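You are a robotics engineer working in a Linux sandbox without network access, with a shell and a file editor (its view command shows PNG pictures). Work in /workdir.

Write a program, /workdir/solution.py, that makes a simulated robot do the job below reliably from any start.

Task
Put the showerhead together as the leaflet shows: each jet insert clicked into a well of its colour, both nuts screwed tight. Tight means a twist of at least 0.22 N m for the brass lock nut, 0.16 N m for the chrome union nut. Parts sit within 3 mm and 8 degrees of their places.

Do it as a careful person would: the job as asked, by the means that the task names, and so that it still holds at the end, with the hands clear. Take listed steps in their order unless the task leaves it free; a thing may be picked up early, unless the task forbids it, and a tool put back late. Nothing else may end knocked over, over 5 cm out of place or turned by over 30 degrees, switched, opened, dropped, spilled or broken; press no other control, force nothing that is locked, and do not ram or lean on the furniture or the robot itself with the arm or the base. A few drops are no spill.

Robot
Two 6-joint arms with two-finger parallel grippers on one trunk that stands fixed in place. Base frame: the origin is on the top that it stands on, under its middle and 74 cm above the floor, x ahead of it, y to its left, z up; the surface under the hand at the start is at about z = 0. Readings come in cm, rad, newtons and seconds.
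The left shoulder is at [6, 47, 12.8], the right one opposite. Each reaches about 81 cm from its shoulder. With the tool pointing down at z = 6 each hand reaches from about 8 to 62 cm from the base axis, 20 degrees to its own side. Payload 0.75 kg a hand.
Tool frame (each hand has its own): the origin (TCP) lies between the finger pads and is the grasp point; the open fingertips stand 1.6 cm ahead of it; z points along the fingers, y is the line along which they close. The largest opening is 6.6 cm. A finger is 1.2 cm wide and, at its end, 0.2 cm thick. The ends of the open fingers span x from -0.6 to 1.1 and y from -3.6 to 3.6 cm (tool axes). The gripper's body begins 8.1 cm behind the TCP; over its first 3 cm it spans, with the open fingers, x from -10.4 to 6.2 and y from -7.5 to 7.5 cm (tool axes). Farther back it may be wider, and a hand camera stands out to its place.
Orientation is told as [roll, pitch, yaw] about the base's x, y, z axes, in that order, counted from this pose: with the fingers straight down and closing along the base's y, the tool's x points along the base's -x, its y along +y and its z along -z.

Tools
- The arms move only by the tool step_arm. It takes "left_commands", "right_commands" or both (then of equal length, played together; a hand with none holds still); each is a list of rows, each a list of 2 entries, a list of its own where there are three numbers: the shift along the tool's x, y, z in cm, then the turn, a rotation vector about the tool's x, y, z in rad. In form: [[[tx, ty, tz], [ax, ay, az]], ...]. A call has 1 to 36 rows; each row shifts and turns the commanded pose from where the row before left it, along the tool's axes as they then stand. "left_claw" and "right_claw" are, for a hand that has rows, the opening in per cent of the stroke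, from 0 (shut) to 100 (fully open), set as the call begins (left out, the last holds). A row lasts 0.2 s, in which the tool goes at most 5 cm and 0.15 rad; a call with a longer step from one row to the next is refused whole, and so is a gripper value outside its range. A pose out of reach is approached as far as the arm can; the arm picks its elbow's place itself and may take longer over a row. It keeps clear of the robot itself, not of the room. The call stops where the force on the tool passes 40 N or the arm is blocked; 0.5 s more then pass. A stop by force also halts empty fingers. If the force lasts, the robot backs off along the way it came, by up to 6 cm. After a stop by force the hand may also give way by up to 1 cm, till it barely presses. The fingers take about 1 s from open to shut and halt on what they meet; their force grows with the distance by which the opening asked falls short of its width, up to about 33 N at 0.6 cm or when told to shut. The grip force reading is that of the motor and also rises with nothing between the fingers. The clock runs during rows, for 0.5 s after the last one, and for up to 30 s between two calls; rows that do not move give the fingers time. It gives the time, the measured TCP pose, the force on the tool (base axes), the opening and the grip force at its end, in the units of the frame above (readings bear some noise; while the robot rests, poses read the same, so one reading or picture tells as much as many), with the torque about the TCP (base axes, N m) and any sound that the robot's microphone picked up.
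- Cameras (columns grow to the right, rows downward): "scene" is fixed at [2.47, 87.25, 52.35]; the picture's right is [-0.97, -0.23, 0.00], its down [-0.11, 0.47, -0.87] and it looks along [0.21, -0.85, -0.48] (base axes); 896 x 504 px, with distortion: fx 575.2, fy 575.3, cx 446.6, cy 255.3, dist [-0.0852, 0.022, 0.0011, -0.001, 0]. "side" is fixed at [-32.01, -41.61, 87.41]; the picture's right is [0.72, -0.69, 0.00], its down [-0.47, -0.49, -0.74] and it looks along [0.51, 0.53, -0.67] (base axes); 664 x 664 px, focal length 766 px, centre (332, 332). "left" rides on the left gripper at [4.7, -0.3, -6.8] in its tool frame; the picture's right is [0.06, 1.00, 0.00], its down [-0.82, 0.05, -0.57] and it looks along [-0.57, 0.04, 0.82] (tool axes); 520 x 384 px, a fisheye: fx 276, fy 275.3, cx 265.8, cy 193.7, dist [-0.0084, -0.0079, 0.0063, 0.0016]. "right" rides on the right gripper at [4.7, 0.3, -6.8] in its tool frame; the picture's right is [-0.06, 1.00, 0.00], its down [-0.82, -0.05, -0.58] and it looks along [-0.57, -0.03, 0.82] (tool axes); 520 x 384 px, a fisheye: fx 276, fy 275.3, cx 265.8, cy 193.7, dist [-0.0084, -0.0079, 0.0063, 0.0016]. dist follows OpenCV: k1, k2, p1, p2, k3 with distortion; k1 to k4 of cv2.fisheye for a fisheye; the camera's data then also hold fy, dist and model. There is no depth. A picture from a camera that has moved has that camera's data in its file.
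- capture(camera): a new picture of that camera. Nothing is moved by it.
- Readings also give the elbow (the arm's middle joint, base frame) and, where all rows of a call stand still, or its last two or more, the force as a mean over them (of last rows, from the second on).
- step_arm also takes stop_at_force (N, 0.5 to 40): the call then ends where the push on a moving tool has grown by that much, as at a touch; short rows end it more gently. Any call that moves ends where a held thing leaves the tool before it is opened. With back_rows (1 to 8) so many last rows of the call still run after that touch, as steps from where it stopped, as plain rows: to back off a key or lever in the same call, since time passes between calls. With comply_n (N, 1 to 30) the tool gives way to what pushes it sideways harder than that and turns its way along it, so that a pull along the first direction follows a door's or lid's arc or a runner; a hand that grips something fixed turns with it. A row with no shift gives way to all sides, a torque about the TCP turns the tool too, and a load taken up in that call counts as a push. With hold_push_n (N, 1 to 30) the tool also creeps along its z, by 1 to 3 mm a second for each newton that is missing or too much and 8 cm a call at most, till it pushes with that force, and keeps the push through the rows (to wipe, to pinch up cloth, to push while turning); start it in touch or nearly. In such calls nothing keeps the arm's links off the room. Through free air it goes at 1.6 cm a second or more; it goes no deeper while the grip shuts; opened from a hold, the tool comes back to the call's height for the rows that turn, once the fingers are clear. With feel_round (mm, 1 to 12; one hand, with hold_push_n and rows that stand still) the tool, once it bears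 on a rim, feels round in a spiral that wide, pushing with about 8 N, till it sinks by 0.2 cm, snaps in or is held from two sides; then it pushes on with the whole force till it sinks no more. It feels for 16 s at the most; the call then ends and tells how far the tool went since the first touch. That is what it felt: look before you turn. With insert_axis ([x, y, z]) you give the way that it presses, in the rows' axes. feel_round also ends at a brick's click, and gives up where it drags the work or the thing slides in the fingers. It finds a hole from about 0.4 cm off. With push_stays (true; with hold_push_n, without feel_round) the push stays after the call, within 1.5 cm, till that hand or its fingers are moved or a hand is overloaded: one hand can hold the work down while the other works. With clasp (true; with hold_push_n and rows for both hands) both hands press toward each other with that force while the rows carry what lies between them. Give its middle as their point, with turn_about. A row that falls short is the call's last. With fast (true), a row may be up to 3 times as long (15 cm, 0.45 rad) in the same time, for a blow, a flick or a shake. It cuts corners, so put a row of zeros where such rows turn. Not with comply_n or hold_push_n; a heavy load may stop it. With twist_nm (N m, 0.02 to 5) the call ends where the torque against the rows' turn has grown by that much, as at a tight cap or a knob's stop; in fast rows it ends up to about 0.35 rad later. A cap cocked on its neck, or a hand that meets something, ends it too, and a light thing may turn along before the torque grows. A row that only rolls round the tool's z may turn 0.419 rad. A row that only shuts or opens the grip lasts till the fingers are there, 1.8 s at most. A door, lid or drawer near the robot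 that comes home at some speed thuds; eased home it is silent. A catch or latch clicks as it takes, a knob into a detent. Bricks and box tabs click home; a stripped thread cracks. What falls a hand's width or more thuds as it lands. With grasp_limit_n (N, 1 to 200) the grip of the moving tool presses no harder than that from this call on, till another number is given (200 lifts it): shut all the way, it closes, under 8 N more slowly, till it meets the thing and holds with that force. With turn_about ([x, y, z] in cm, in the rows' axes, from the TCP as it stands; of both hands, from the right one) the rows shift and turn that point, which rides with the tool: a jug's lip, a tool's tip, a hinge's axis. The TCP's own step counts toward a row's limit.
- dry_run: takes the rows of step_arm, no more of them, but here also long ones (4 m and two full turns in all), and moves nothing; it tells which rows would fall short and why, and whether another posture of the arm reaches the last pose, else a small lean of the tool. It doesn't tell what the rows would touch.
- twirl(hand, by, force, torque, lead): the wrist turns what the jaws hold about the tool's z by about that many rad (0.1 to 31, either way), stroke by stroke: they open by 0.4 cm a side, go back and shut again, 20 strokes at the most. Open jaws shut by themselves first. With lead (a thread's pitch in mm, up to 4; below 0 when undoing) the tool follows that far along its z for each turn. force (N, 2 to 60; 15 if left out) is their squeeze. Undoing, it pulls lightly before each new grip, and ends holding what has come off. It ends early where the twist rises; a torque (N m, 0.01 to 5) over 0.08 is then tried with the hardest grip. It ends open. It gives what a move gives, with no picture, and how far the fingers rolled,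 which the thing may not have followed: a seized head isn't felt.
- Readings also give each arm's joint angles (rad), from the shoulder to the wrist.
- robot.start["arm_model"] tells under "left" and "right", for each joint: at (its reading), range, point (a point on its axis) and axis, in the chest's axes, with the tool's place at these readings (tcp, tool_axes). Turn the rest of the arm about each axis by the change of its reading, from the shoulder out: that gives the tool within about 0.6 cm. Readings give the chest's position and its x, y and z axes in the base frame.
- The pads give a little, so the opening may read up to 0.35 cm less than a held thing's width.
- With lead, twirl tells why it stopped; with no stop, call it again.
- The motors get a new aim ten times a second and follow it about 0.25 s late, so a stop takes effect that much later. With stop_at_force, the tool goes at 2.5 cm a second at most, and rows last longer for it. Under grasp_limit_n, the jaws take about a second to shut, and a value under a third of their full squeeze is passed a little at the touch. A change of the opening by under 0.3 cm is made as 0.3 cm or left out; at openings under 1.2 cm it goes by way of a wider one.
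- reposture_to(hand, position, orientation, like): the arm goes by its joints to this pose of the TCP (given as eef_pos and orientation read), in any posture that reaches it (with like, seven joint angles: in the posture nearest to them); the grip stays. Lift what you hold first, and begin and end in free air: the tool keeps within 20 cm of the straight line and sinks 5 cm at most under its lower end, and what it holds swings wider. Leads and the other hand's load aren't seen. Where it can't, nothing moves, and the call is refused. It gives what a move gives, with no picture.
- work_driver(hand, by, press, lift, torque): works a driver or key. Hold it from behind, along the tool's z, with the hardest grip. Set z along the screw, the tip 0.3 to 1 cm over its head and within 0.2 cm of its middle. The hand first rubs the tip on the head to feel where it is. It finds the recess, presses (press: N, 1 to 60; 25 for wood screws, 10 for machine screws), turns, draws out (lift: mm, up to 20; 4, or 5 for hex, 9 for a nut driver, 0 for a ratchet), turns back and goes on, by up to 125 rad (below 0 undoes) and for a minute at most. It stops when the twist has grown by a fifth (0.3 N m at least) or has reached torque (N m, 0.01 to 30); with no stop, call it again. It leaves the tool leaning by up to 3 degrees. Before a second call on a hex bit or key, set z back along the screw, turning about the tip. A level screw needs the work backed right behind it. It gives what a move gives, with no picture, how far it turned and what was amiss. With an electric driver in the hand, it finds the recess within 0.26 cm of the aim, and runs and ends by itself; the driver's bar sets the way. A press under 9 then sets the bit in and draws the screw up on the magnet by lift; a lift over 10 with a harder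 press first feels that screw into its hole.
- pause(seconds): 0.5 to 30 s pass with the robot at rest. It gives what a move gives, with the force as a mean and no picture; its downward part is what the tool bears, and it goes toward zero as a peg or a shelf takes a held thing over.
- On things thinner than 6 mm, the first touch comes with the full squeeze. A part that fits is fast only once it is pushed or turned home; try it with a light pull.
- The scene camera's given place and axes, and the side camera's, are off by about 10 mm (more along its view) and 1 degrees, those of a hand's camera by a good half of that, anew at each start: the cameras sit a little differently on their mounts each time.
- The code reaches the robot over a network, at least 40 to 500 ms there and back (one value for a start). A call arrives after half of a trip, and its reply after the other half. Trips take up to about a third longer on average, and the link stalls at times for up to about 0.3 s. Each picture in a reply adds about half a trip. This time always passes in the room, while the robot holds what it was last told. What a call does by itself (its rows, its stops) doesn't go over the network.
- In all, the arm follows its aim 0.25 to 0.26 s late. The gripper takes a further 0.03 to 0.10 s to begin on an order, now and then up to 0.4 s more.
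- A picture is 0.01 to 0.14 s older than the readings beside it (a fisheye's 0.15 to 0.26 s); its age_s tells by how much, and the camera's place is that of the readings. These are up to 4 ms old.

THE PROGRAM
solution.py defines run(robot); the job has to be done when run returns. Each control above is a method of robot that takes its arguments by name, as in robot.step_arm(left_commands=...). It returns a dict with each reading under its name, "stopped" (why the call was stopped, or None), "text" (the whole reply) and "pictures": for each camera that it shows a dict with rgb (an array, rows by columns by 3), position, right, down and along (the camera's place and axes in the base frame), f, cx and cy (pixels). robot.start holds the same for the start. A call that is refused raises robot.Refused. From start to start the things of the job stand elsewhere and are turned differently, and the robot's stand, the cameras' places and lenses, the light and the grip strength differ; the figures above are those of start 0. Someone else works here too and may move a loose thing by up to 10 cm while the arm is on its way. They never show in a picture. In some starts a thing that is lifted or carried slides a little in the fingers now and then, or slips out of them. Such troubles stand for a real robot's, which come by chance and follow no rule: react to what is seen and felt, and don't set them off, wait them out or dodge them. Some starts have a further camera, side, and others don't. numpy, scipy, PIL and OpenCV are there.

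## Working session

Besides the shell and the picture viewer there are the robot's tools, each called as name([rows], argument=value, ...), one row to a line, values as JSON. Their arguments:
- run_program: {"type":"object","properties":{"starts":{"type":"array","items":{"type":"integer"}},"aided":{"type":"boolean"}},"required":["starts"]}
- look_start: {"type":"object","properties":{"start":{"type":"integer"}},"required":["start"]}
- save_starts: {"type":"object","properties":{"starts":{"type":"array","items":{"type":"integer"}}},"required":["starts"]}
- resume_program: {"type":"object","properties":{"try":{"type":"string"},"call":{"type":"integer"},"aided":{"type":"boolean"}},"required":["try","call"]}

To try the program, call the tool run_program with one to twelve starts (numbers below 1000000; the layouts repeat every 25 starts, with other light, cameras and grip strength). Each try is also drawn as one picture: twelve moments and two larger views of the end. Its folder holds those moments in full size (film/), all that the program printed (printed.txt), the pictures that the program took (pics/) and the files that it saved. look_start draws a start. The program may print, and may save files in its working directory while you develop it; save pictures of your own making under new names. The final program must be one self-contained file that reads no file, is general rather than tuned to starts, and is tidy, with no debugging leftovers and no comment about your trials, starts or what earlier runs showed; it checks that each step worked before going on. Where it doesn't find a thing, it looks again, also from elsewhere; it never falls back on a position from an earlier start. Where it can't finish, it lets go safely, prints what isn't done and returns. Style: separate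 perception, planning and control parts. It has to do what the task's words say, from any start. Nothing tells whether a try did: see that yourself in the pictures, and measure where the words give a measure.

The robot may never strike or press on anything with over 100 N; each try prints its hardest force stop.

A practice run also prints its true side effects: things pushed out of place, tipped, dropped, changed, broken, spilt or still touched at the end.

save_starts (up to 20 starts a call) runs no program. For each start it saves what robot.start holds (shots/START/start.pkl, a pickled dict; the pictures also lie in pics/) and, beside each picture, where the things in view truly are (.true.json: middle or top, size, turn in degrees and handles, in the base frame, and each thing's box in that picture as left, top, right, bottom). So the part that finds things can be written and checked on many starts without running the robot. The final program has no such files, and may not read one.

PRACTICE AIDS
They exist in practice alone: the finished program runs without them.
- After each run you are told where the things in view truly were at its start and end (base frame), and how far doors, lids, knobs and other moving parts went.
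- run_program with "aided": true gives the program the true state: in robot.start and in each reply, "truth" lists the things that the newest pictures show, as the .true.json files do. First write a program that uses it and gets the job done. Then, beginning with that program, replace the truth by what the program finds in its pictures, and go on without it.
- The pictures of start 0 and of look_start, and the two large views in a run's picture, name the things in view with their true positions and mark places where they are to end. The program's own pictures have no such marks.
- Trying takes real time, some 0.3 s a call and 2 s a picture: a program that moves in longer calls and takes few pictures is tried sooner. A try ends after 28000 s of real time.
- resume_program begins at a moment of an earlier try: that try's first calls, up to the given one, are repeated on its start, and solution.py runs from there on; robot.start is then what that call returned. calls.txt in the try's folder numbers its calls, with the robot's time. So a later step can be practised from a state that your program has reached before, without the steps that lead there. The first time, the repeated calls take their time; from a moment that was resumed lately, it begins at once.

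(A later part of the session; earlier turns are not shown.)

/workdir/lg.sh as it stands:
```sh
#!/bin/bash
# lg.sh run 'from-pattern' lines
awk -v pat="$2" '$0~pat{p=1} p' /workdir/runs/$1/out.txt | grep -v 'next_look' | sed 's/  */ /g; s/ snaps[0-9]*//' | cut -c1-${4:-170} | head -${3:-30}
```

```bash
cd /workdir; ./lg.sh 018_start11 'mount brass lock' 200 | awk '/tighten/{p=1} p' | head -40
```

```text
[528 t1064] tighten -> free 0.04 goal 0.34 got 0.34 tip[33.95 9.95 7.88] F[ 0.4 -0.5 -0.9] o3.61 j6 2.14
[536 t1064] sight -> <fit [33.88 9.83 7.2 ] t0.6 share0.70> err[-0.21 -0.17 0. ] T0
[536 t1064] measure -> True [33.89 9.84 0.03] yaw-0.1
[536 t1064] look_closely <red strainer [23.7 41.55 1.3 ] t40 h89 s0.79 d25 err[ 0. -0.25 0.1 ] T36>
[538 t1064] inspect -> <red strainer [23.75 41.77 1.28] t38 h89 s0.93 d14 err[ 0.05 -0.03 0.08] T36>
[538 t1064] take <red strainer [23.75 41.77 1.28] t38 h89 s0.93 d14 err[ 0.05 -0.03 0.08] T36><grasp c3.6 L slant-35 tilt3 yaw-91>
[540 t1064] inspect -> <red strainer [23.74 41.83 1.36] t37 h89 s0.93 d11 err[0.04 0.03 0.16] T36>
[544 t1097] shut -> tip[23.71 41.94 0.98] F[0.63 0.2 2.18] o1.2
[547 t1097] fit_held -> [-0.14 -0. 1.91] sl-34.9 => [-0.41 0.01 1.73] sl-40.6 share0.73 err[ 0.06 -0.03 0.15] T42
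[547 t1097] put_down foot[23.79 41.33 4.53] F[ 0.5 -0.8 -0.7] o1.2
[548 t1106] step -> stopped in row 21 (left hand): the held thing left the tool; the commanded pose is now the measured one foot[30.53 44.93 3.92] F[-1.2 0.2 -0.6] o0.0
[548 t1106] put_down TROUBLE the red strainer slipped out of the fingers
red strainer: the red strainer slipped out of the fingers
[550 t1106] look_closely <red strainer [31.1 44.77 0.83] t117 h122 s0.83 d27 err[-0. -0.13 0.03] T117>
[552 t1106] inspect -> <red strainer [31.17 44.65 0.81] t118 h121 s0.71 d15 err[ 0.07 -0.25 0.01] T117>
[552 t1106] take <red strainer [31.17 44.65 0.81] t118 h121 s0.71 d15 err[ 0.07 -0.25 0.01] T117><grasp c7.2 L slant-120 tilt2 yaw-59>
[554 t1106] inspect -> <red strainer [31.15 44.71 0.83] t119 h123 s0.73 d12 err[ 0.05 -0.19 0.03] T117>
[559 t1151] shut -> tip[31.07 44.77 0.24] F[0.81 0.3 3.03] o2.21
[562 t1151] fit_held -> [-0.37 -0.01 0.67] sl-120.0 => [-0.33 -0. 0.44] sl-125.6 share0.46 err[ 0. -0.16 0.22] T116
[562 t1151] put_down foot[31.57 44.2 4.97] F[-0.3 0.2 -2.8] o2.21
[562 t1151] put_down TROUBLE there is no room to put down the red strainer
red strainer: there is no room to put down the red strainer
[562 t1151] put_down foot[31.57 44.2 4.97] F[-0.3 0.2 -2.8] o2.21
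[562 t1151] put_down TROUBLE there is no room to put down the red strainer
red strainer: there is no room to put down the red strainer
[562 t1151] put_down foot[31.57 44.2 4.97] F[-0.3 0.2 -2.8] o2.21
[562 t1151] put_down TROUBLE there is no room to put down the red strainer
red strainer: there is no room to put down the red strainer
[562 t1151] put_down foot[31.57 44.2 4.97] F[-0.3 0.2 -2.8] o2.21
[562 t1151] put_down TROUBLE there is no room to put down the red strainer
red strainer: there is no room to put down the red strainer
Not mounted: red strainer, brass swivel, chrome union nut
real 2504 cpu 57
```

```bash
cd /workdir && ls && wc -l src/*.py
```

```text
G.pkl
__pycache__
build.py
cal0.py
cal1.py
collect.py
dev.py
devsol.py
ed.py
ex.py
ex2.py
geo.py
lg.sh
mont.py
pics
pnp0.py
prof.py
rec.py
runs
shots
show.py
sol.py
solution.py
src
srv0.py
srv1.py
start0
t_cal.py
t_close.py
t_cov.py
t_data.py
t_det.py
t_det2.py
t_f2.py
t_fing.py
t_lens.py
t_plan.py
t_prof.py
t_route.py
t_srv.py
tracer.py
v
    56 src/00_head.py
   190 src/10_geometry.py
   168 src/20_pictures.py
   223 src/30_kit.py
   119 src/40_shapes.py
   301 src/45_parts.py
    66 src/47_stack.py
   135 src/50_space.py
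   205 src/55_grasps.py
   175 src/60_arm.py
   198 src/70_handling.py
   165 src/75_assembly.py
    29 src/80_job.py
  2030 total
```

```bash
cd /workdir && cat src/00_head.py src/10_geometry.py src/20_pictures.py src/30_kit.py
```

```text
"""Puts the showerhead together as its leaflet shows. Lengths are in cm, in the robot's base frame."""

import contextlib
import functools
import itertools
from collections import namedtuple

import cv2
import numpy as np
from scipy.optimize import least_squares
from scipy.spatial.transform import Rotation

# =============================================================================
# What is known beforehand: the robot's build and the kit's sizes
# =============================================================================

CAMERA_SEAT = {"left": ((4.71, -0.28, -6.82), (-28.07, -26.43, 83.63)),
               "right": ((4.71, 0.28, -6.82), (-26.86, -28.52, 90.20))}
WRIST_TO_TCP = 20.0
WRIST_REACH = 60.0
FULL_OPENING = 6.6
FINGERTIP = np.array([0.33, 0.0, 1.6])
# Cuts through a finger: z, least and most x, and how far its two faces lie outside the opening.
FINGER = np.array([[1.6, -0.16, 0.82, 0.0, 0.2], [-1.0, -1.12, 1.38, 0.25, 1.23], [-2.0, -1.47, 1.65, 0.355, 1.7],
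                   [-3.9, -2.6, 2.1, 0.45, 2.6], [-4.9, -3.3, 2.9, 0.5, 2.9], [-6.0, -3.2, 2.8, 0.5, 2.9],
                   [-8.0, -2.7, 2.3, 0.5, 2.9]])
# The hand's rail, its two cameras and its wrist, as spans along the tool's x, y and z.
HAND_BOXES = (((-3.8, 2.2), (-7.6, 7.6), (-11.0, -7.8)), ((3.3, 6.3), (-1.8, 1.8), (-9.3, -6.9)),
              ((-10.4, -4.0), (-2.5, 2.5), (-14.5, -10.0)), ((-3.0, 3.0), (-3.0, 3.0), (-21.0, -11.5)))
# The trunk as pillars (x, y, radius, top), and an arm's base as (radius, top).
ROBOT_PILLARS = ((0.0, 0.0, 5.0, 5.5), (0.0, 0.0, 4.0, 10.5), (-2.0, 0.0, 3.5, 60.0))
ARM_BASE = ((11.0, 2.5), (7.5, 16.0))

# The kit's frame has its origin on the table under the face plate's stem, x away from the plate's tab.
BOARD_MIDDLE = np.array([-1.2, 0.0])
BOARD_HALF = np.array([13.5, 31.0])
BOARD_TOP = 0.9
BOARD_MARGIN = 0.29
WELL_CIRCLE = 4.3
WELL_RADIUS = 1.54
WELL_TOP = 1.97
WELL_FLOOR = 1.4
STEM_TOP = 8.3
PEG = (7.3, 12.5)
PEG_TOP = 1.8
# The plate's stem, the plate in its holder and the plate's tab, as pillars.
KIT_PILLARS = np.array([(0.0, 0.0, 0.9, STEM_TOP), (0.0, 0.0, 8.4, 2.3), (-8.0, 0.0, 1.6, 2.3)])
# Parts lie within this span of x and y. The leaflet leans back behind it, and other things may lie beside it.
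WORK_AREA = np.array([[-36.0, 14.5], [-43.0, 43.0]])
LEAFLET_FOOT = 14.5
LEAFLET_LEAN = 0.5
CLUTTER_HEIGHT = 7.5


class Trouble(Exception):
    """A step could not be done."""
# =============================================================================
# Geometry and kinematics
# =============================================================================

UP = np.array([0.0, 0.0, 1.0])
FINGERS_DOWN = np.diag([-1.0, 1.0, -1.0])


def first(choices):
    """The first of the choices that is not None."""
    return next((choice for choice in choices if choice is not None), None)


def unit(v):
    v = np.asarray(v, float)
    return v / (np.linalg.norm(v, axis=-1, keepdims=True) + 1e-12)


def cross(a, b):
    a, b = np.asarray(a, float), np.asarray(b, float)
    return a[..., [1, 2, 0]] * b[..., [2, 0, 1]] - a[..., [2, 0, 1]] * b[..., [1, 2, 0]]


def rotation(vector):
    return cv2.Rodrigues(np.array(vector, float))[0]


def rotation_vector(matrix):
    return Rotation.from_matrix(matrix).as_rotvec()


def angle_between(a, b):
    """In degrees."""
    return float(np.degrees(np.arctan2(np.linalg.norm(cross(a, b)), np.dot(a, b))))


def turn_onto(a, b):
    """The smallest rotation that takes direction a to direction b."""
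    axis = cross(a, b)
    if np.linalg.norm(axis) < 1e-9:
        axis = cross(a, [0.8, 0.6, 0.0] if abs(a[2]) > 0.5 else UP)
    return rotation(unit(axis) * np.radians(angle_between(a, b)))


def heading(yaw):
    return np.array([np.cos(yaw), np.sin(yaw), 0.0])


def bearing(vector):
    return float(np.arctan2(vector[1], vector[0]))


def flat_distance(a, b):
    return float(np.hypot(a[0] - b[0], a[1] - b[1]))


def frame(position=(0.0, 0.0, 0.0), axes=None):
    pose = np.eye(4)
    pose[:3, 3] = position
    if axes is not None:
        pose[:3, :3] = axes
    return pose


def inverse(pose):
    return frame(-pose[:3, :3].T @ pose[:3, 3], pose[:3, :3].T)


def apply(pose, points):
    return np.asarray(points, float) @ pose[:3, :3].T + pose[:3, 3]


def nudged(pose, step):
    """The pose shifted by step[:3] and turned about its own origin by step[3:], in outer axes."""
    return frame(pose[:3, 3] + step[:3], rotation(step[3:]) @ pose[:3, :3])


def shifted(pose, shift):
    return frame(pose[:3, 3] + shift, pose[:3, :3])


def difference(pose, reference):
    """The step that nudges reference into pose."""
    return np.r_[pose[:3, 3] - reference[:3, 3], rotation_vector(pose[:3, :3] @ reference[:3, :3].T)]


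def tool_axes(yaw, pitch=0.0, roll=0.0):
    """Fingers down, camera looking along yaw; pitch leans the camera's view towards the vertical."""
    return Rotation.from_euler("ZYX", [yaw, pitch, roll]).as_matrix() @ FINGERS_DOWN


def squared_up(matrix):
    u, _, v = np.linalg.svd(matrix)
    return u @ v


class ArmModel:
    """An arm's kinematics, with the errors that lie between its readings and where it truly is.

    The errors are six joint offsets, the sag of three joints under the arm's weight and the
    camera's seat on the hand, each in units of its expected spread.
    """

    SPREAD = np.r_[[0.03, 0.015, 0.015, 0.05, 0.03, 0.02], [0.002, 0.004, 0.005], [0.5] * 3, [0.01] * 3]

    def __init__(self, start, side):
        data = start["arm_model"][side]
        self.used = [i for i, axis in enumerate(data["axis"]) if np.any(axis)]
        chest = frame(start["chest position"], squared_up(np.array(start["chest axes"]).T))
        self.home = np.array(data["at"])[self.used]
        self.limits = np.array(data["range"])[self.used]
        self.points = apply(chest, np.array(data["point"])[self.used])
        self.axes = unit(np.array(data["axis"])[self.used] @ chest[:3, :3].T)
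        self.home_tool = chest @ frame(data["tcp"], squared_up(np.array(data["tool_axes"]).T))
        self.shoulder = self.points[1]
        self.given_seat = frame(CAMERA_SEAT[side][0], rotation(np.radians(CAMERA_SEAT[side][1])))
        self.errors = np.zeros(len(self.SPREAD))

    def chain(self, joints):
        """The tool's pose, and a point on each joint's axis and its direction."""
        turn, shift = np.eye(3), np.zeros(3)
        points, axes = np.empty((6, 3)), np.empty((6, 3))
        for i, (point, axis) in enumerate(zip(self.points, self.axes)):
            points[i], axes[i] = turn @ point + shift, turn @ axis
            turn = turn @ rotation(axis * (joints[i] - self.home[i]))
            shift = points[i] - turn @ point
        return frame(shift, turn) @ self.home_tool, points, axes

    def jacobian(self, joints, point=None):
        tool, points, axes = self.chain(joints)
        return np.hstack([cross(axes, (tool[:3, 3] if point is None else point) - points), axes]).T

    def joints_at(self, pose, seed):
        """Joint angles that give this pose in the error-free model, or None."""
        joints = np.array(seed, float)
        for _ in range(25):
            tool, points, axes = self.chain(joints)
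            miss = difference(pose, tool)
            if np.abs(miss[:3]).max() < 1e-3 and np.abs(miss[3:]).max() < 1e-4:
                return joints
            jacobian = np.hstack([cross(axes, tool[:3, 3] - points), axes]).T
            step = np.linalg.lstsq(jacobian, miss, rcond=1e-7)[0]
            joints += step * min(1.0, 0.5 / np.abs(step).max())
        return None

    def joint_errors(self, joints):
        errors = self.errors * self.SPREAD
        tool, points, axes = self.chain(joints)
        masses = np.array([points[1] + points[2], points[2] + points[4], points[4] + tool[:3, 3]]) / 2
        result = errors[:6].copy()
        for k, joint in enumerate((1, 2, 4)):
            moment = cross((masses[k:] - points[joint]).sum(0), -0.075 * UP) @ axes[joint]
            result[joint] += errors[6 + k] * moment
        return result

    def seat(self):
        return nudged(self.given_seat, (self.errors * self.SPREAD)[9:])

    def tool(self, readings):
        return self.chain(readings + self.joint_errors(readings))[0]

    def camera(self, readings):
        return self.tool(readings) @ self.seat()

    def readings_for(self, pose, seed=None, slack=False):
        """The joint readings at which the tool truly has this pose, or None where it is out of reach.

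        Plans keep a margin to the arm's limits, which is left as slack for corrections.
        """
        wrist = pose[:3, 3] - WRIST_TO_TCP * pose[:3, 2]
        if np.linalg.norm(wrist - self.shoulder) > WRIST_REACH - (0.0 if slack else 0.6):
            return None
        joints = self.joints_at(pose, self.rough_joints(pose) if seed is None else seed)
        if joints is None:
            return None
        readings = joints - self.joint_errors(joints - self.joint_errors(joints))
        margin = min((readings - self.limits[:, 0]).min(), (self.limits[:, 1] - readings).min(),
                     readings[4] - 0.12)
        return readings if margin > (0.04 if slack else 0.12) else None

    def rough_joints(self, pose):
        """A posture near the pose, with the elbow up and the forearm not rolled over."""
        wrist = pose[:3, 3] - WRIST_TO_TCP * pose[:3, 2]
        swing = bearing(wrist - self.shoulder) - bearing(self.points[4] - self.shoulder)
        joints = np.array([self.home[0] + swing * self.axes[0, 2], 0.0, 1.6, 0.0, 1.5, 0.0])
        joints[0] = (joints[0] + np.pi) % (2 * np.pi) - np.pi
        tool, _, axes = self.chain(joints)
        aligned = turn_onto(pose[:3, 2], tool[:3, 2]) @ pose[:3, :3]
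        joints[5] = rotation_vector(aligned @ tool[:3, :3].T) @ axes[5]
        return joints
# =============================================================================
# Perception: pictures, and fitting outlines to them
# =============================================================================

# Mixes of red, green and blue that are higher on a paint than on what lies around it.
CONTRAST = {"green": (-0.5, 1.0, -0.5), "orange": (0.7, -0.1, -0.6), "red": (0.8, -0.6, -0.2),
            "brass": (0.55, 0.25, -0.8), "blue": (-0.8, 0.0, 0.8), "dark": (-0.2, -0.2, -0.2),
            "white": (0.3, 0.2, 0.1), "metal": (0.0, 0.0, 0.0)}
# Hue range in degrees and least saturation.
COLOURS = {"green": (95, 170, 0.27), "orange": (14, 33, 0.47), "red": (-20, 14, 0.42),
           "brass": (27, 75, 0.45), "blue": (190, 235, 0.2)}

Outline = namedtuple("Outline", "points tangents outwards contrasts")
Fit = namedtuple("Fit", "pose information matched share")


class View:
    """A picture from a hand's fisheye camera, with where that camera truly was."""

    def __init__(self, picture, model, joints, opening):
        self.focal = np.array([picture["f"], picture["fy"]])
        self.centre = np.array([picture["cx"], picture["cy"]])
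        self.distortion = np.r_[np.asarray(picture["dist"], float)[::-1], 1.0]
        axes = squared_up(np.array([picture["right"], picture["down"], picture["along"]]).T)
        read_tool = frame(picture["position"], axes) @ inverse(model.given_seat)
        self.model = model
        self.readings = model.joints_at(read_tool, joints)
        self.opening = opening
        self.rgb = cv2.GaussianBlur(np.asarray(picture["rgb"], np.float32), (0, 0), 0.7)
        self.size = np.array(self.rgb.shape[1::-1])
        hsv = cv2.cvtColor(cv2.GaussianBlur(self.rgb, (0, 0), 0.6) / 255, cv2.COLOR_RGB2HSV)
        self.hue, self.saturation, self.value = (hsv[..., 0] + 60) % 360 - 60, hsv[..., 1], hsv[..., 2]
        self.relocate()

    def relocate(self):
        """Takes up the arm's latest calibration, and marks the pixels that show neither fingers nor dark corners."""
        self.tool = self.model.tool(self.readings)
        self.pose = self.tool @ self.model.seat()
        self.eye = self.pose[:3, 3]
        self.clear = np.zeros(self.value.shape, np.uint8)
        cv2.circle(self.clear, tuple(int(c) for c in self.centre), int(1.02 * self.focal[0]), 1, -1)
        for finger in finger_corners(self.opening):
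            for piece in zip(finger, finger[1:]):
                hull = cv2.convexHull(np.rint(self.project(apply(self.tool, np.vstack(piece)))).astype(np.int32))
                cv2.fillConvexPoly(self.clear, hull, 0)
        self.clear = cv2.erode(self.clear, np.ones((7, 7)), borderValue=0)

    def project(self, points):
        local = (np.asarray(points, float) - self.eye) @ self.pose[:3, :3]
        off_axis = np.hypot(local[..., 0], local[..., 1]) + 1e-12
        angle = np.minimum(np.arctan2(off_axis, local[..., 2]), 1.5)
        scale = angle * np.polyval(self.distortion, angle ** 2) / off_axis
        return local[..., :2] * scale[..., None] * self.focal + self.centre

    def rays(self, pixels):
        flat = (np.asarray(pixels, float) - self.centre) / self.focal
        bent = angle = np.linalg.norm(flat, axis=-1) + 1e-12
        for _ in range(3):
            angle = bent / np.polyval(self.distortion, angle ** 2)
        local = np.concatenate([flat * (np.sin(angle) / bent)[..., None], np.cos(angle)[..., None]], -1)
        return local @ self.pose[:3, :3].T

    def on_level(self, pixels, height):
        """Where the rays through these pixels meet a level plane."""
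        rays = self.rays(pixels)
        return self.eye + rays * ((height - self.eye[2]) / np.minimum(rays[..., 2], -0.02))[..., None]

    @staticmethod
    def sample(image, pixels):
        """The image at pixels given as a table of rows by columns by 2."""
        return cv2.remap(image, np.asarray(pixels, np.float32), None, cv2.INTER_LINEAR)

    def shows(self, points):
        """Which points are in the picture and not behind a finger."""
        index = np.clip(np.rint(self.project(points)).astype(int), 0, self.size - 1)
        local = apply(inverse(self.tool), points)
        between_fingers = (np.abs(local[..., 1]) < self.opening / 2 + 0.03) & (np.abs(local[..., 2]) < 2.5)
        return (self.clear[index[..., 1], index[..., 0]] > 0) | (between_fingers & (np.abs(local[..., 0]) < 3))

    def mask(self, colour):
        low, high, saturation = COLOURS[colour]
        return (self.hue > low) & (self.hue < high) & (self.saturation > saturation) & (self.value > 0.08)

    def normals(self, outline):
        """An outline's pixels, and its outward normals in the picture."""
        pixels = self.project(outline.points)
        along = unit(self.project(outline.points + 0.01 * outline.tangents) - pixels)
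        normals = np.c_[along[:, 1], -along[:, 0]]
        side = ((self.project(outline.points + 0.01 * outline.outwards) - pixels) * normals).sum(1)
        return pixels, normals * np.where(side < 0, -1.0, 1.0)[:, None]

    def snap(self, pixels, normals, contrasts, reach):
        """For each pixel, the offset along its normal to the best edge within reach, and that edge's strength.
< truncated lines 340-344 >
..., pixels[:, None] + steps[None, :, None] * normals[:, None])
        fall = profile[:, :-2] - profile[:, 2:]
        strength = np.where(contrasts.any(1)[:, None], np.einsum("nsc,nc->ns", fall, contrasts),
                            0.35 * np.linalg.norm(fall, axis=2))
        nearness = 1.0 - 0.5 * (steps[2:-2] / (reach + 0.5)) ** 2
        peaks = (strength[:, 1:-1] >= strength[:, :-2]) & (strength[:, 1:-1] > strength[:, 2:])
        best = (strength[:, 1:-1] * nearness * peaks).argmax(1)
        rows = np.arange(len(pixels))
        before, peak, after = (strength[rows, best + k] for k in range(3))
        offsets = steps[best + 2] + 0.25 * (before - after) / np.minimum(before - 2 * peak + after, -1e-6)
        return np.where(peaks[rows, best], offsets, 0.0), np.where(peaks[rows, best], peak, 0.0)


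def circle(count):
    angles = (np.arange(count) + 0.5) * 2 * np.pi / count
    return np.c_[np.cos(angles), np.sin(angles), np.zeros(count)]


def finger_corners(opening):
    """The corners of each cut through each finger, in the tool's frame."""
    cuts = np.array([[[x, opening / 2 + y, z] for x in (back, front) for y in (inner, outer)]
                     for z, back, front, inner, outer in FINGER])
    return cuts, cuts * [1, -1, 1]


def seen_part(view, pose, outline):
    """An outline given in a thing's own frame, placed at its pose and cut down to what the view shows."""
    points = apply(pose, outline.points)
    seen = view.shows(points)
    return Outline(points[seen], outline.tangents[seen] @ pose[:3, :3].T, outline.outwards[seen] @ pose[:3, :3].T,
                   outline.contrasts[seen])


def joined(outlines):
    return Outline(*map(np.vstack, zip(*outlines)))


def edge_equations(view, outline, origin, reach):
    """Offsets from an outline to the picture's edges, their strengths, and their slopes by a nudge about origin."""
    if len(outline.points) == 0:
        return np.zeros((0, 8))
    pixels, normals = view.normals(outline)
    slopes = np.array([((view.project(outline.points + 1e-3 * axis) - pixels) * normals).sum(1) / 1e-3
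                       for axis in np.eye(3)]).T
    return np.c_[np.transpose(view.snap(pixels, normals, outline.contrasts, reach)),
                 slopes, cross(outline.points - origin, slopes)]


def align(views, outline_at, pose, reaches, doubts=None):
    """Moves a thing's pose until its outline lies on the edges in the views.

    outline_at(view, pose) gives the outline. doubts(pose) gives what speaks against a pose
    beforehand, as numbers in units of their spread. reaches are the search widths in pixels.
    """
    damping = np.diag([0.3] * 3 + [10.0] * 3)
    for reach in reaches:
        table = np.vstack([edge_equations(view, outline_at(view, pose), pose[:3, 3], reach) for view in views])
        offsets, strengths, slopes = table[:, 0], table[:, 1], table[:, 2:]
        known, pull = damping, np.zeros(6)
        if doubts is not None:
            doubt = doubts(pose)
            change = np.array([(doubts(nudged(pose, 1e-4 * step)) - doubt) / 1e-4 for step in np.eye(6)]).T
            known, pull = damping + change.T @ change, -change.T @ doubt
        step, spread = np.zeros(6), max(0.5, reach / 3)
        for _ in range(4):
            weights = np.clip((strengths - 1.5) / 4.0, 0, 1) / (spread ** 2 + (offsets - slopes @ step) ** 2) / 3
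            information = slopes.T @ (weights[:, None] * slopes) + known
            step = np.linalg.solve(information, slopes.T @ (weights * offsets) + pull)
        pose = nudged(pose, step)
    matched = int(((strengths > 2.5) & (np.abs(offsets - slopes @ step) < 1.0)).sum())
    return Fit(pose, information, matched, matched / max(len(offsets), 1))
# =============================================================================
# Perception: the board with the face plate, and the arms' calibration on it
# =============================================================================

class Kit:
    """The work board and the face plate in its holder."""

    def __init__(self, place, colours):
        self.place = np.array(place, float)
        self.colours = list(colours)

    @property
    def pose(self):
        return frame(self.place[:3], rotation(UP * self.place[3]))

    @staticmethod
    def well_layout(height):
        return np.array([WELL_CIRCLE * heading(k * np.pi / 3) + height * UP for k in range(6)])

    def wells(self, height=WELL_FLOOR):
        return apply(self.pose, self.well_layout(height))

    def stem(self, height=STEM_TOP):
        return apply(self.pose, height * UP)

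    def peg(self):
        return apply(self.pose, (*PEG, PEG_TOP))

    def pillars(self):
        return np.c_[apply(self.pose, KIT_PILLARS[:, :3] * [1, 1, 0])[:, :2], KIT_PILLARS[:, 2:] + [0.0, self.place[2]]]

    def off_board(self, points):
        """How far points lie outside the board's outline; below zero inside it."""
        return (np.abs(apply(inverse(self.pose), points)[..., :2] - BOARD_MIDDLE) - BOARD_HALF).max(-1)

    def ground(self, points, margin=0.0):
        """The height of the board or the table under these points, with the board taken wider by a margin."""
        return self.place[2] + np.where(self.off_board(points) < margin, BOARD_TOP, 0.0)

    def wells_outline(self, view, pose, wells=range(6)):
        """The outline of these wells and of the stem's top."""
        eye, ring, lines = apply(inverse(pose), view.eye), circle(28), []
        for well, colour in ((self.well_layout(0.0)[k], self.colours[k]) for k in wells):
            far_side = ring @ (well - eye * [1, 1, 0]) > -WELL_RADIUS
            heights = np.where(far_side, WELL_TOP, WELL_FLOOR + 0.2)
            lines.append((well + WELL_RADIUS * ring + heights[:, None] * UP, ring, colour))
            lines.append((well + 1.03 * ring + WELL_FLOOR * UP, ring, "dark"))
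        lines.append((0.53 * ring + STEM_TOP * UP, ring, "dark"))
        return seen_part(view, pose, level_outline(lines))

    def whole_outline(self, view, pose):
        half, lines = BOARD_HALF - BOARD_MARGIN, []
        for outward in ([1, 0], [-1, 0], [0, 1], [0, -1]):
            spots = BOARD_MIDDLE + half * outward + np.linspace(-0.97, 0.97, 50)[:, None] * np.abs(outward[::-1]) * half
            lines.append((np.c_[spots, np.full(50, BOARD_TOP)], np.tile([*outward, 0.0], (50, 1)), "blue"))
        return joined([self.wells_outline(view, pose), seen_part(view, pose, level_outline(lines))])

    def sight(self, view, guess):
        """The kit's pose as a view shows it, or None."""
        fit = align([view], self.wells_outline, guess, (4, 5, 3), lambda pose: difference(pose, guess)[3:] / 0.03)
        if fit.matched < 100:
            return None
        fit = align([view], self.whole_outline, fit.pose, (10, 6, 3, 2))
        return fit if fit.share > 0.55 else None


def level_outline(lines):
    """An outline from level lines, each given as points, outward directions and the paint inside."""
    outwards = np.vstack([line[1] for line in lines])
    return Outline(np.vstack([line[0] for line in lines]), cross(UP, outwards), outwards,
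                   np.vstack([np.tile(CONTRAST[line[2]], (len(line[0]), 1)) for line in lines]))


def fingers_outline(view, tool):
    """The edges of the open fingers that stand out against what lies behind them."""
    lines = []
    for cuts, side in zip(finger_corners(view.opening), (1, -1)):
        for start, end, count, outward in ((cuts[1, 3], cuts[0, 3], 20, (1, 0.3 * side, 0.5)),
                                           (cuts[0, 2], cuts[0, 0], 8, (0, -side, 0.2)),
                                           (cuts[0, 0], cuts[2, 0], 20, (-0.3, -side, 0))):
            lines.append([np.linspace(start, end, count + 4)[2:-2]]
                         + [np.tile(row, (count, 1)) for row in (end - start, outward, CONTRAST["dark"])])
    points, tangents, outwards, contrasts = map(np.vstack, zip(*lines))
    return Outline(apply(tool, points), tangents @ tool[:3, :3].T, outwards @ tool[:3, :3].T, contrasts)


def sight_fingers(view):
    """The tool's pose as its own camera shows it, or None."""
    outline = fingers_outline(view, view.tool)
    shifts = np.stack(np.meshgrid(*[np.arange(-1.5, 1.51, 0.15)] * 3), -1).reshape(-1, 1, 3)
    pixels, normals = view.project(outline.points + shifts), view.normals(outline)[1]
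    brightness = np.log(view.value + 0.03)
    rises = view.sample(brightness, pixels + 4 * normals) - view.sample(brightness, pixels - 4 * normals)
    guess = shifted(view.tool, shifts[np.clip(rises, -0.6, 0.6).mean(1).argmax(), 0])
    fit = align([view], fingers_outline, guess, (5, 4, 3, 2), lambda pose: difference(pose, guess)[3:] / 0.01)
    return fit if fit.share > 0.6 else None


def find_wells(view):
    """Six wells in a ring, as (middle, bearing of the first, {index: (pixel, colour)}); or None."""
    pitch, span = 0.2, np.arange(-36.0, 36.0, 0.2)
    origin = view.on_level([view.centre[0], 0.5 * view.centre[1]], WELL_TOP - 0.2)
    grid = origin + np.stack([*np.meshgrid(span, span), np.zeros((len(span), len(span)))], -1)
    pixels = view.project(grid)
    radius = np.hypot(*np.meshgrid(np.arange(-11, 12), np.arange(-11, 12))) * pitch
    ring, rest = (radius > 1.1) & (radius < 1.65), (radius < 0.8) | ((radius > 2.0) & (radius < 2.3))
    kernel = (ring / ring.sum() - rest / rest.sum()).astype(np.float32)
    spots = []
    for colour in ("green", "orange"):
        low, high, _ = COLOURS[colour]
        paint = (view.hue > low) & (view.hue < high + 8) & (view.saturation > (0.2 if colour == "green" else 0.36))
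        answer = cv2.filter2D(view.sample((paint * view.clear).astype(np.float32), pixels), -1, kernel)
        for row, column in np.argwhere((answer > 0.25) & (answer == cv2.dilate(answer, np.ones((15, 15))))):
            spots.append((complex(*grid[row, column, :2]), pixels[row, column], colour, answer[row, column]))
    spots = sorted(spots, key=lambda spot: -spot[3])[:24]
    places, sixth = np.array([spot[0] for spot in spots]), np.exp(1j * np.pi / 3 * np.arange(6))
    best, best_score = None, 0.0
    for one, other in itertools.permutations(places, 2):
        if abs(abs(other - one) - WELL_CIRCLE) > 0.8:
            continue
        middle = one + (other - one) * sixth[1]
        misses = np.abs(middle + (one - middle) * sixth[:, None] - places)
        found = {k: spots[miss.argmin()] for k, miss in enumerate(misses) if miss.min() < 1.0}
        score = sum(spot[3] for spot in found.values())
        if len(found) >= 5 and score > best_score:
            best_score = score
            best = (np.array([middle.real, middle.imag]), float(np.angle(one - middle)),
                    {k: spot[1:3] for k, spot in found.items()})
    return best


def pose_from_wells(view, guess, wells):
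    """The kit's pose that fits the wells' pixels, near a guess."""
    points = Kit.well_layout(WELL_TOP - 0.2)[list(wells)]
    pixels = np.array([pixel for pixel, _ in wells.values()])

    def misses(step):
        return np.r_[(view.project(apply(nudged(guess, step), points)) - pixels).ravel(), step / ([3.0] * 3 + [0.05] * 3)]

    return nudged(guess, least_squares(misses, np.zeros(6), loss="soft_l1", x_scale=[1, 1, 1, 0.05, 0.05, 0.05]).x)


def renumbered(wells, by):
    return {(index - by) % 6: well for index, well in wells.items()}


def find_kit(view):
    """The kit from a picture that shows all six wells, turned so that its board covers what is blue; or None."""
    ring = find_wells(view)
    if ring is None or len(ring[2]) < 6:
        return None
    middle, yaw, wells = ring
    blue = view.mask("blue").astype(np.float32)
    ground = np.stack(np.meshgrid(np.arange(-36.0, 36.5), np.arange(-36.0, 36.5), [BOARD_TOP]), -1)[:, :, 0]
    board = (np.abs(ground[..., :2] - BOARD_MIDDLE) < BOARD_HALF).all(-1)
    choices = []
    for k in range(6):
        turned = renumbered(wells, k)
        kit = Kit([*middle, 0.0, yaw + k * np.pi / 3], [turned[i][1] for i in range(6)])
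        fit = kit.sight(view, pose_from_wells(view, kit.pose, turned))
        if fit is not None:
            points = apply(fit.pose, ground)
            seen = view.shows(points) & (np.linalg.norm(ground, axis=-1) > 9.0)
            choices.append((np.mean((view.sample(blue, view.project(points)) > 0.5)[seen] == board[seen]), k, kit))
    agreement, _, kit = max(choices, default=(0.0, 0, None))
    return kit if agreement > 0.7 else None


class Sighting:
    """A fitted pose as it lay before the camera, and how sure each of its six numbers is."""

    def __init__(self, view, fit, floor):
        self.model, self.readings, self.camera, self.pose = view.model, view.readings, view.pose, fit.pose
        self.whiten = np.linalg.inv(np.linalg.cholesky(np.linalg.inv(fit.information) + np.diag(floor) ** 2))

    def misses(self, in_camera):
        return self.whiten @ difference(self.camera @ in_camera, self.pose)


class Calibration:
    """Finds the arms' errors and the kit's place from what the hand cameras show of the kit and the fingers."""

    def __init__(self):
        self.kit = None
        self.of_kit, self.of_fingers = [], []

    def add_fingers(self, view):
        fit = sight_fingers(view)
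        if fit is not None:
            self.of_fingers.append(Sighting(view, fit, [0.03] * 3 + [0.02] * 3))
            self.solve()
            view.relocate()
        return fit is not None

    def add_kit(self, view):
        self.kit = self.kit or find_kit(view)
        if self.kit is None:
            return False
        guess, ring = self.kit.pose, find_wells(view)
        if ring is not None:
            guess = pose_from_wells(view, guess, renumbered(ring[2], round((self.kit.place[3] - ring[1]) / (np.pi / 3))))
        fit = self.kit.sight(view, guess)
        if fit is not None:
            self.of_kit.append(Sighting(view, fit, [0.025] * 3 + [0.0015] * 3))
            self.solve()
            view.relocate()
        return fit is not None

    def solve(self):
        models = list(dict.fromkeys(sighting.model for sighting in self.of_kit + self.of_fingers))
        kit, count = self.kit or Kit(np.zeros(4), []), len(ArmModel.SPREAD)

        def misses(values):
            kit.place = values[:4].copy()
            for k, model in enumerate(models):
                model.errors = values[4 + k * count:][:count].copy()
            return np.concatenate([s.misses(inverse(s.model.camera(s.readings)) @ kit.pose) for s in self.of_kit]
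                                  + [s.misses(inverse(s.model.seat())) for s in self.of_fingers]
                                  + [values[4:], [values[2] / 0.1], (values[:4] - start[:4]) / 100])

        start = np.concatenate([kit.place] + [model.errors for model in models])
        values = least_squares(misses, start, loss="soft_l1", f_scale=3.0, x_scale="jac", max_nfev=12).x
        self.misses = misses(values)[:6 * len(self.of_kit + self.of_fingers)]
```

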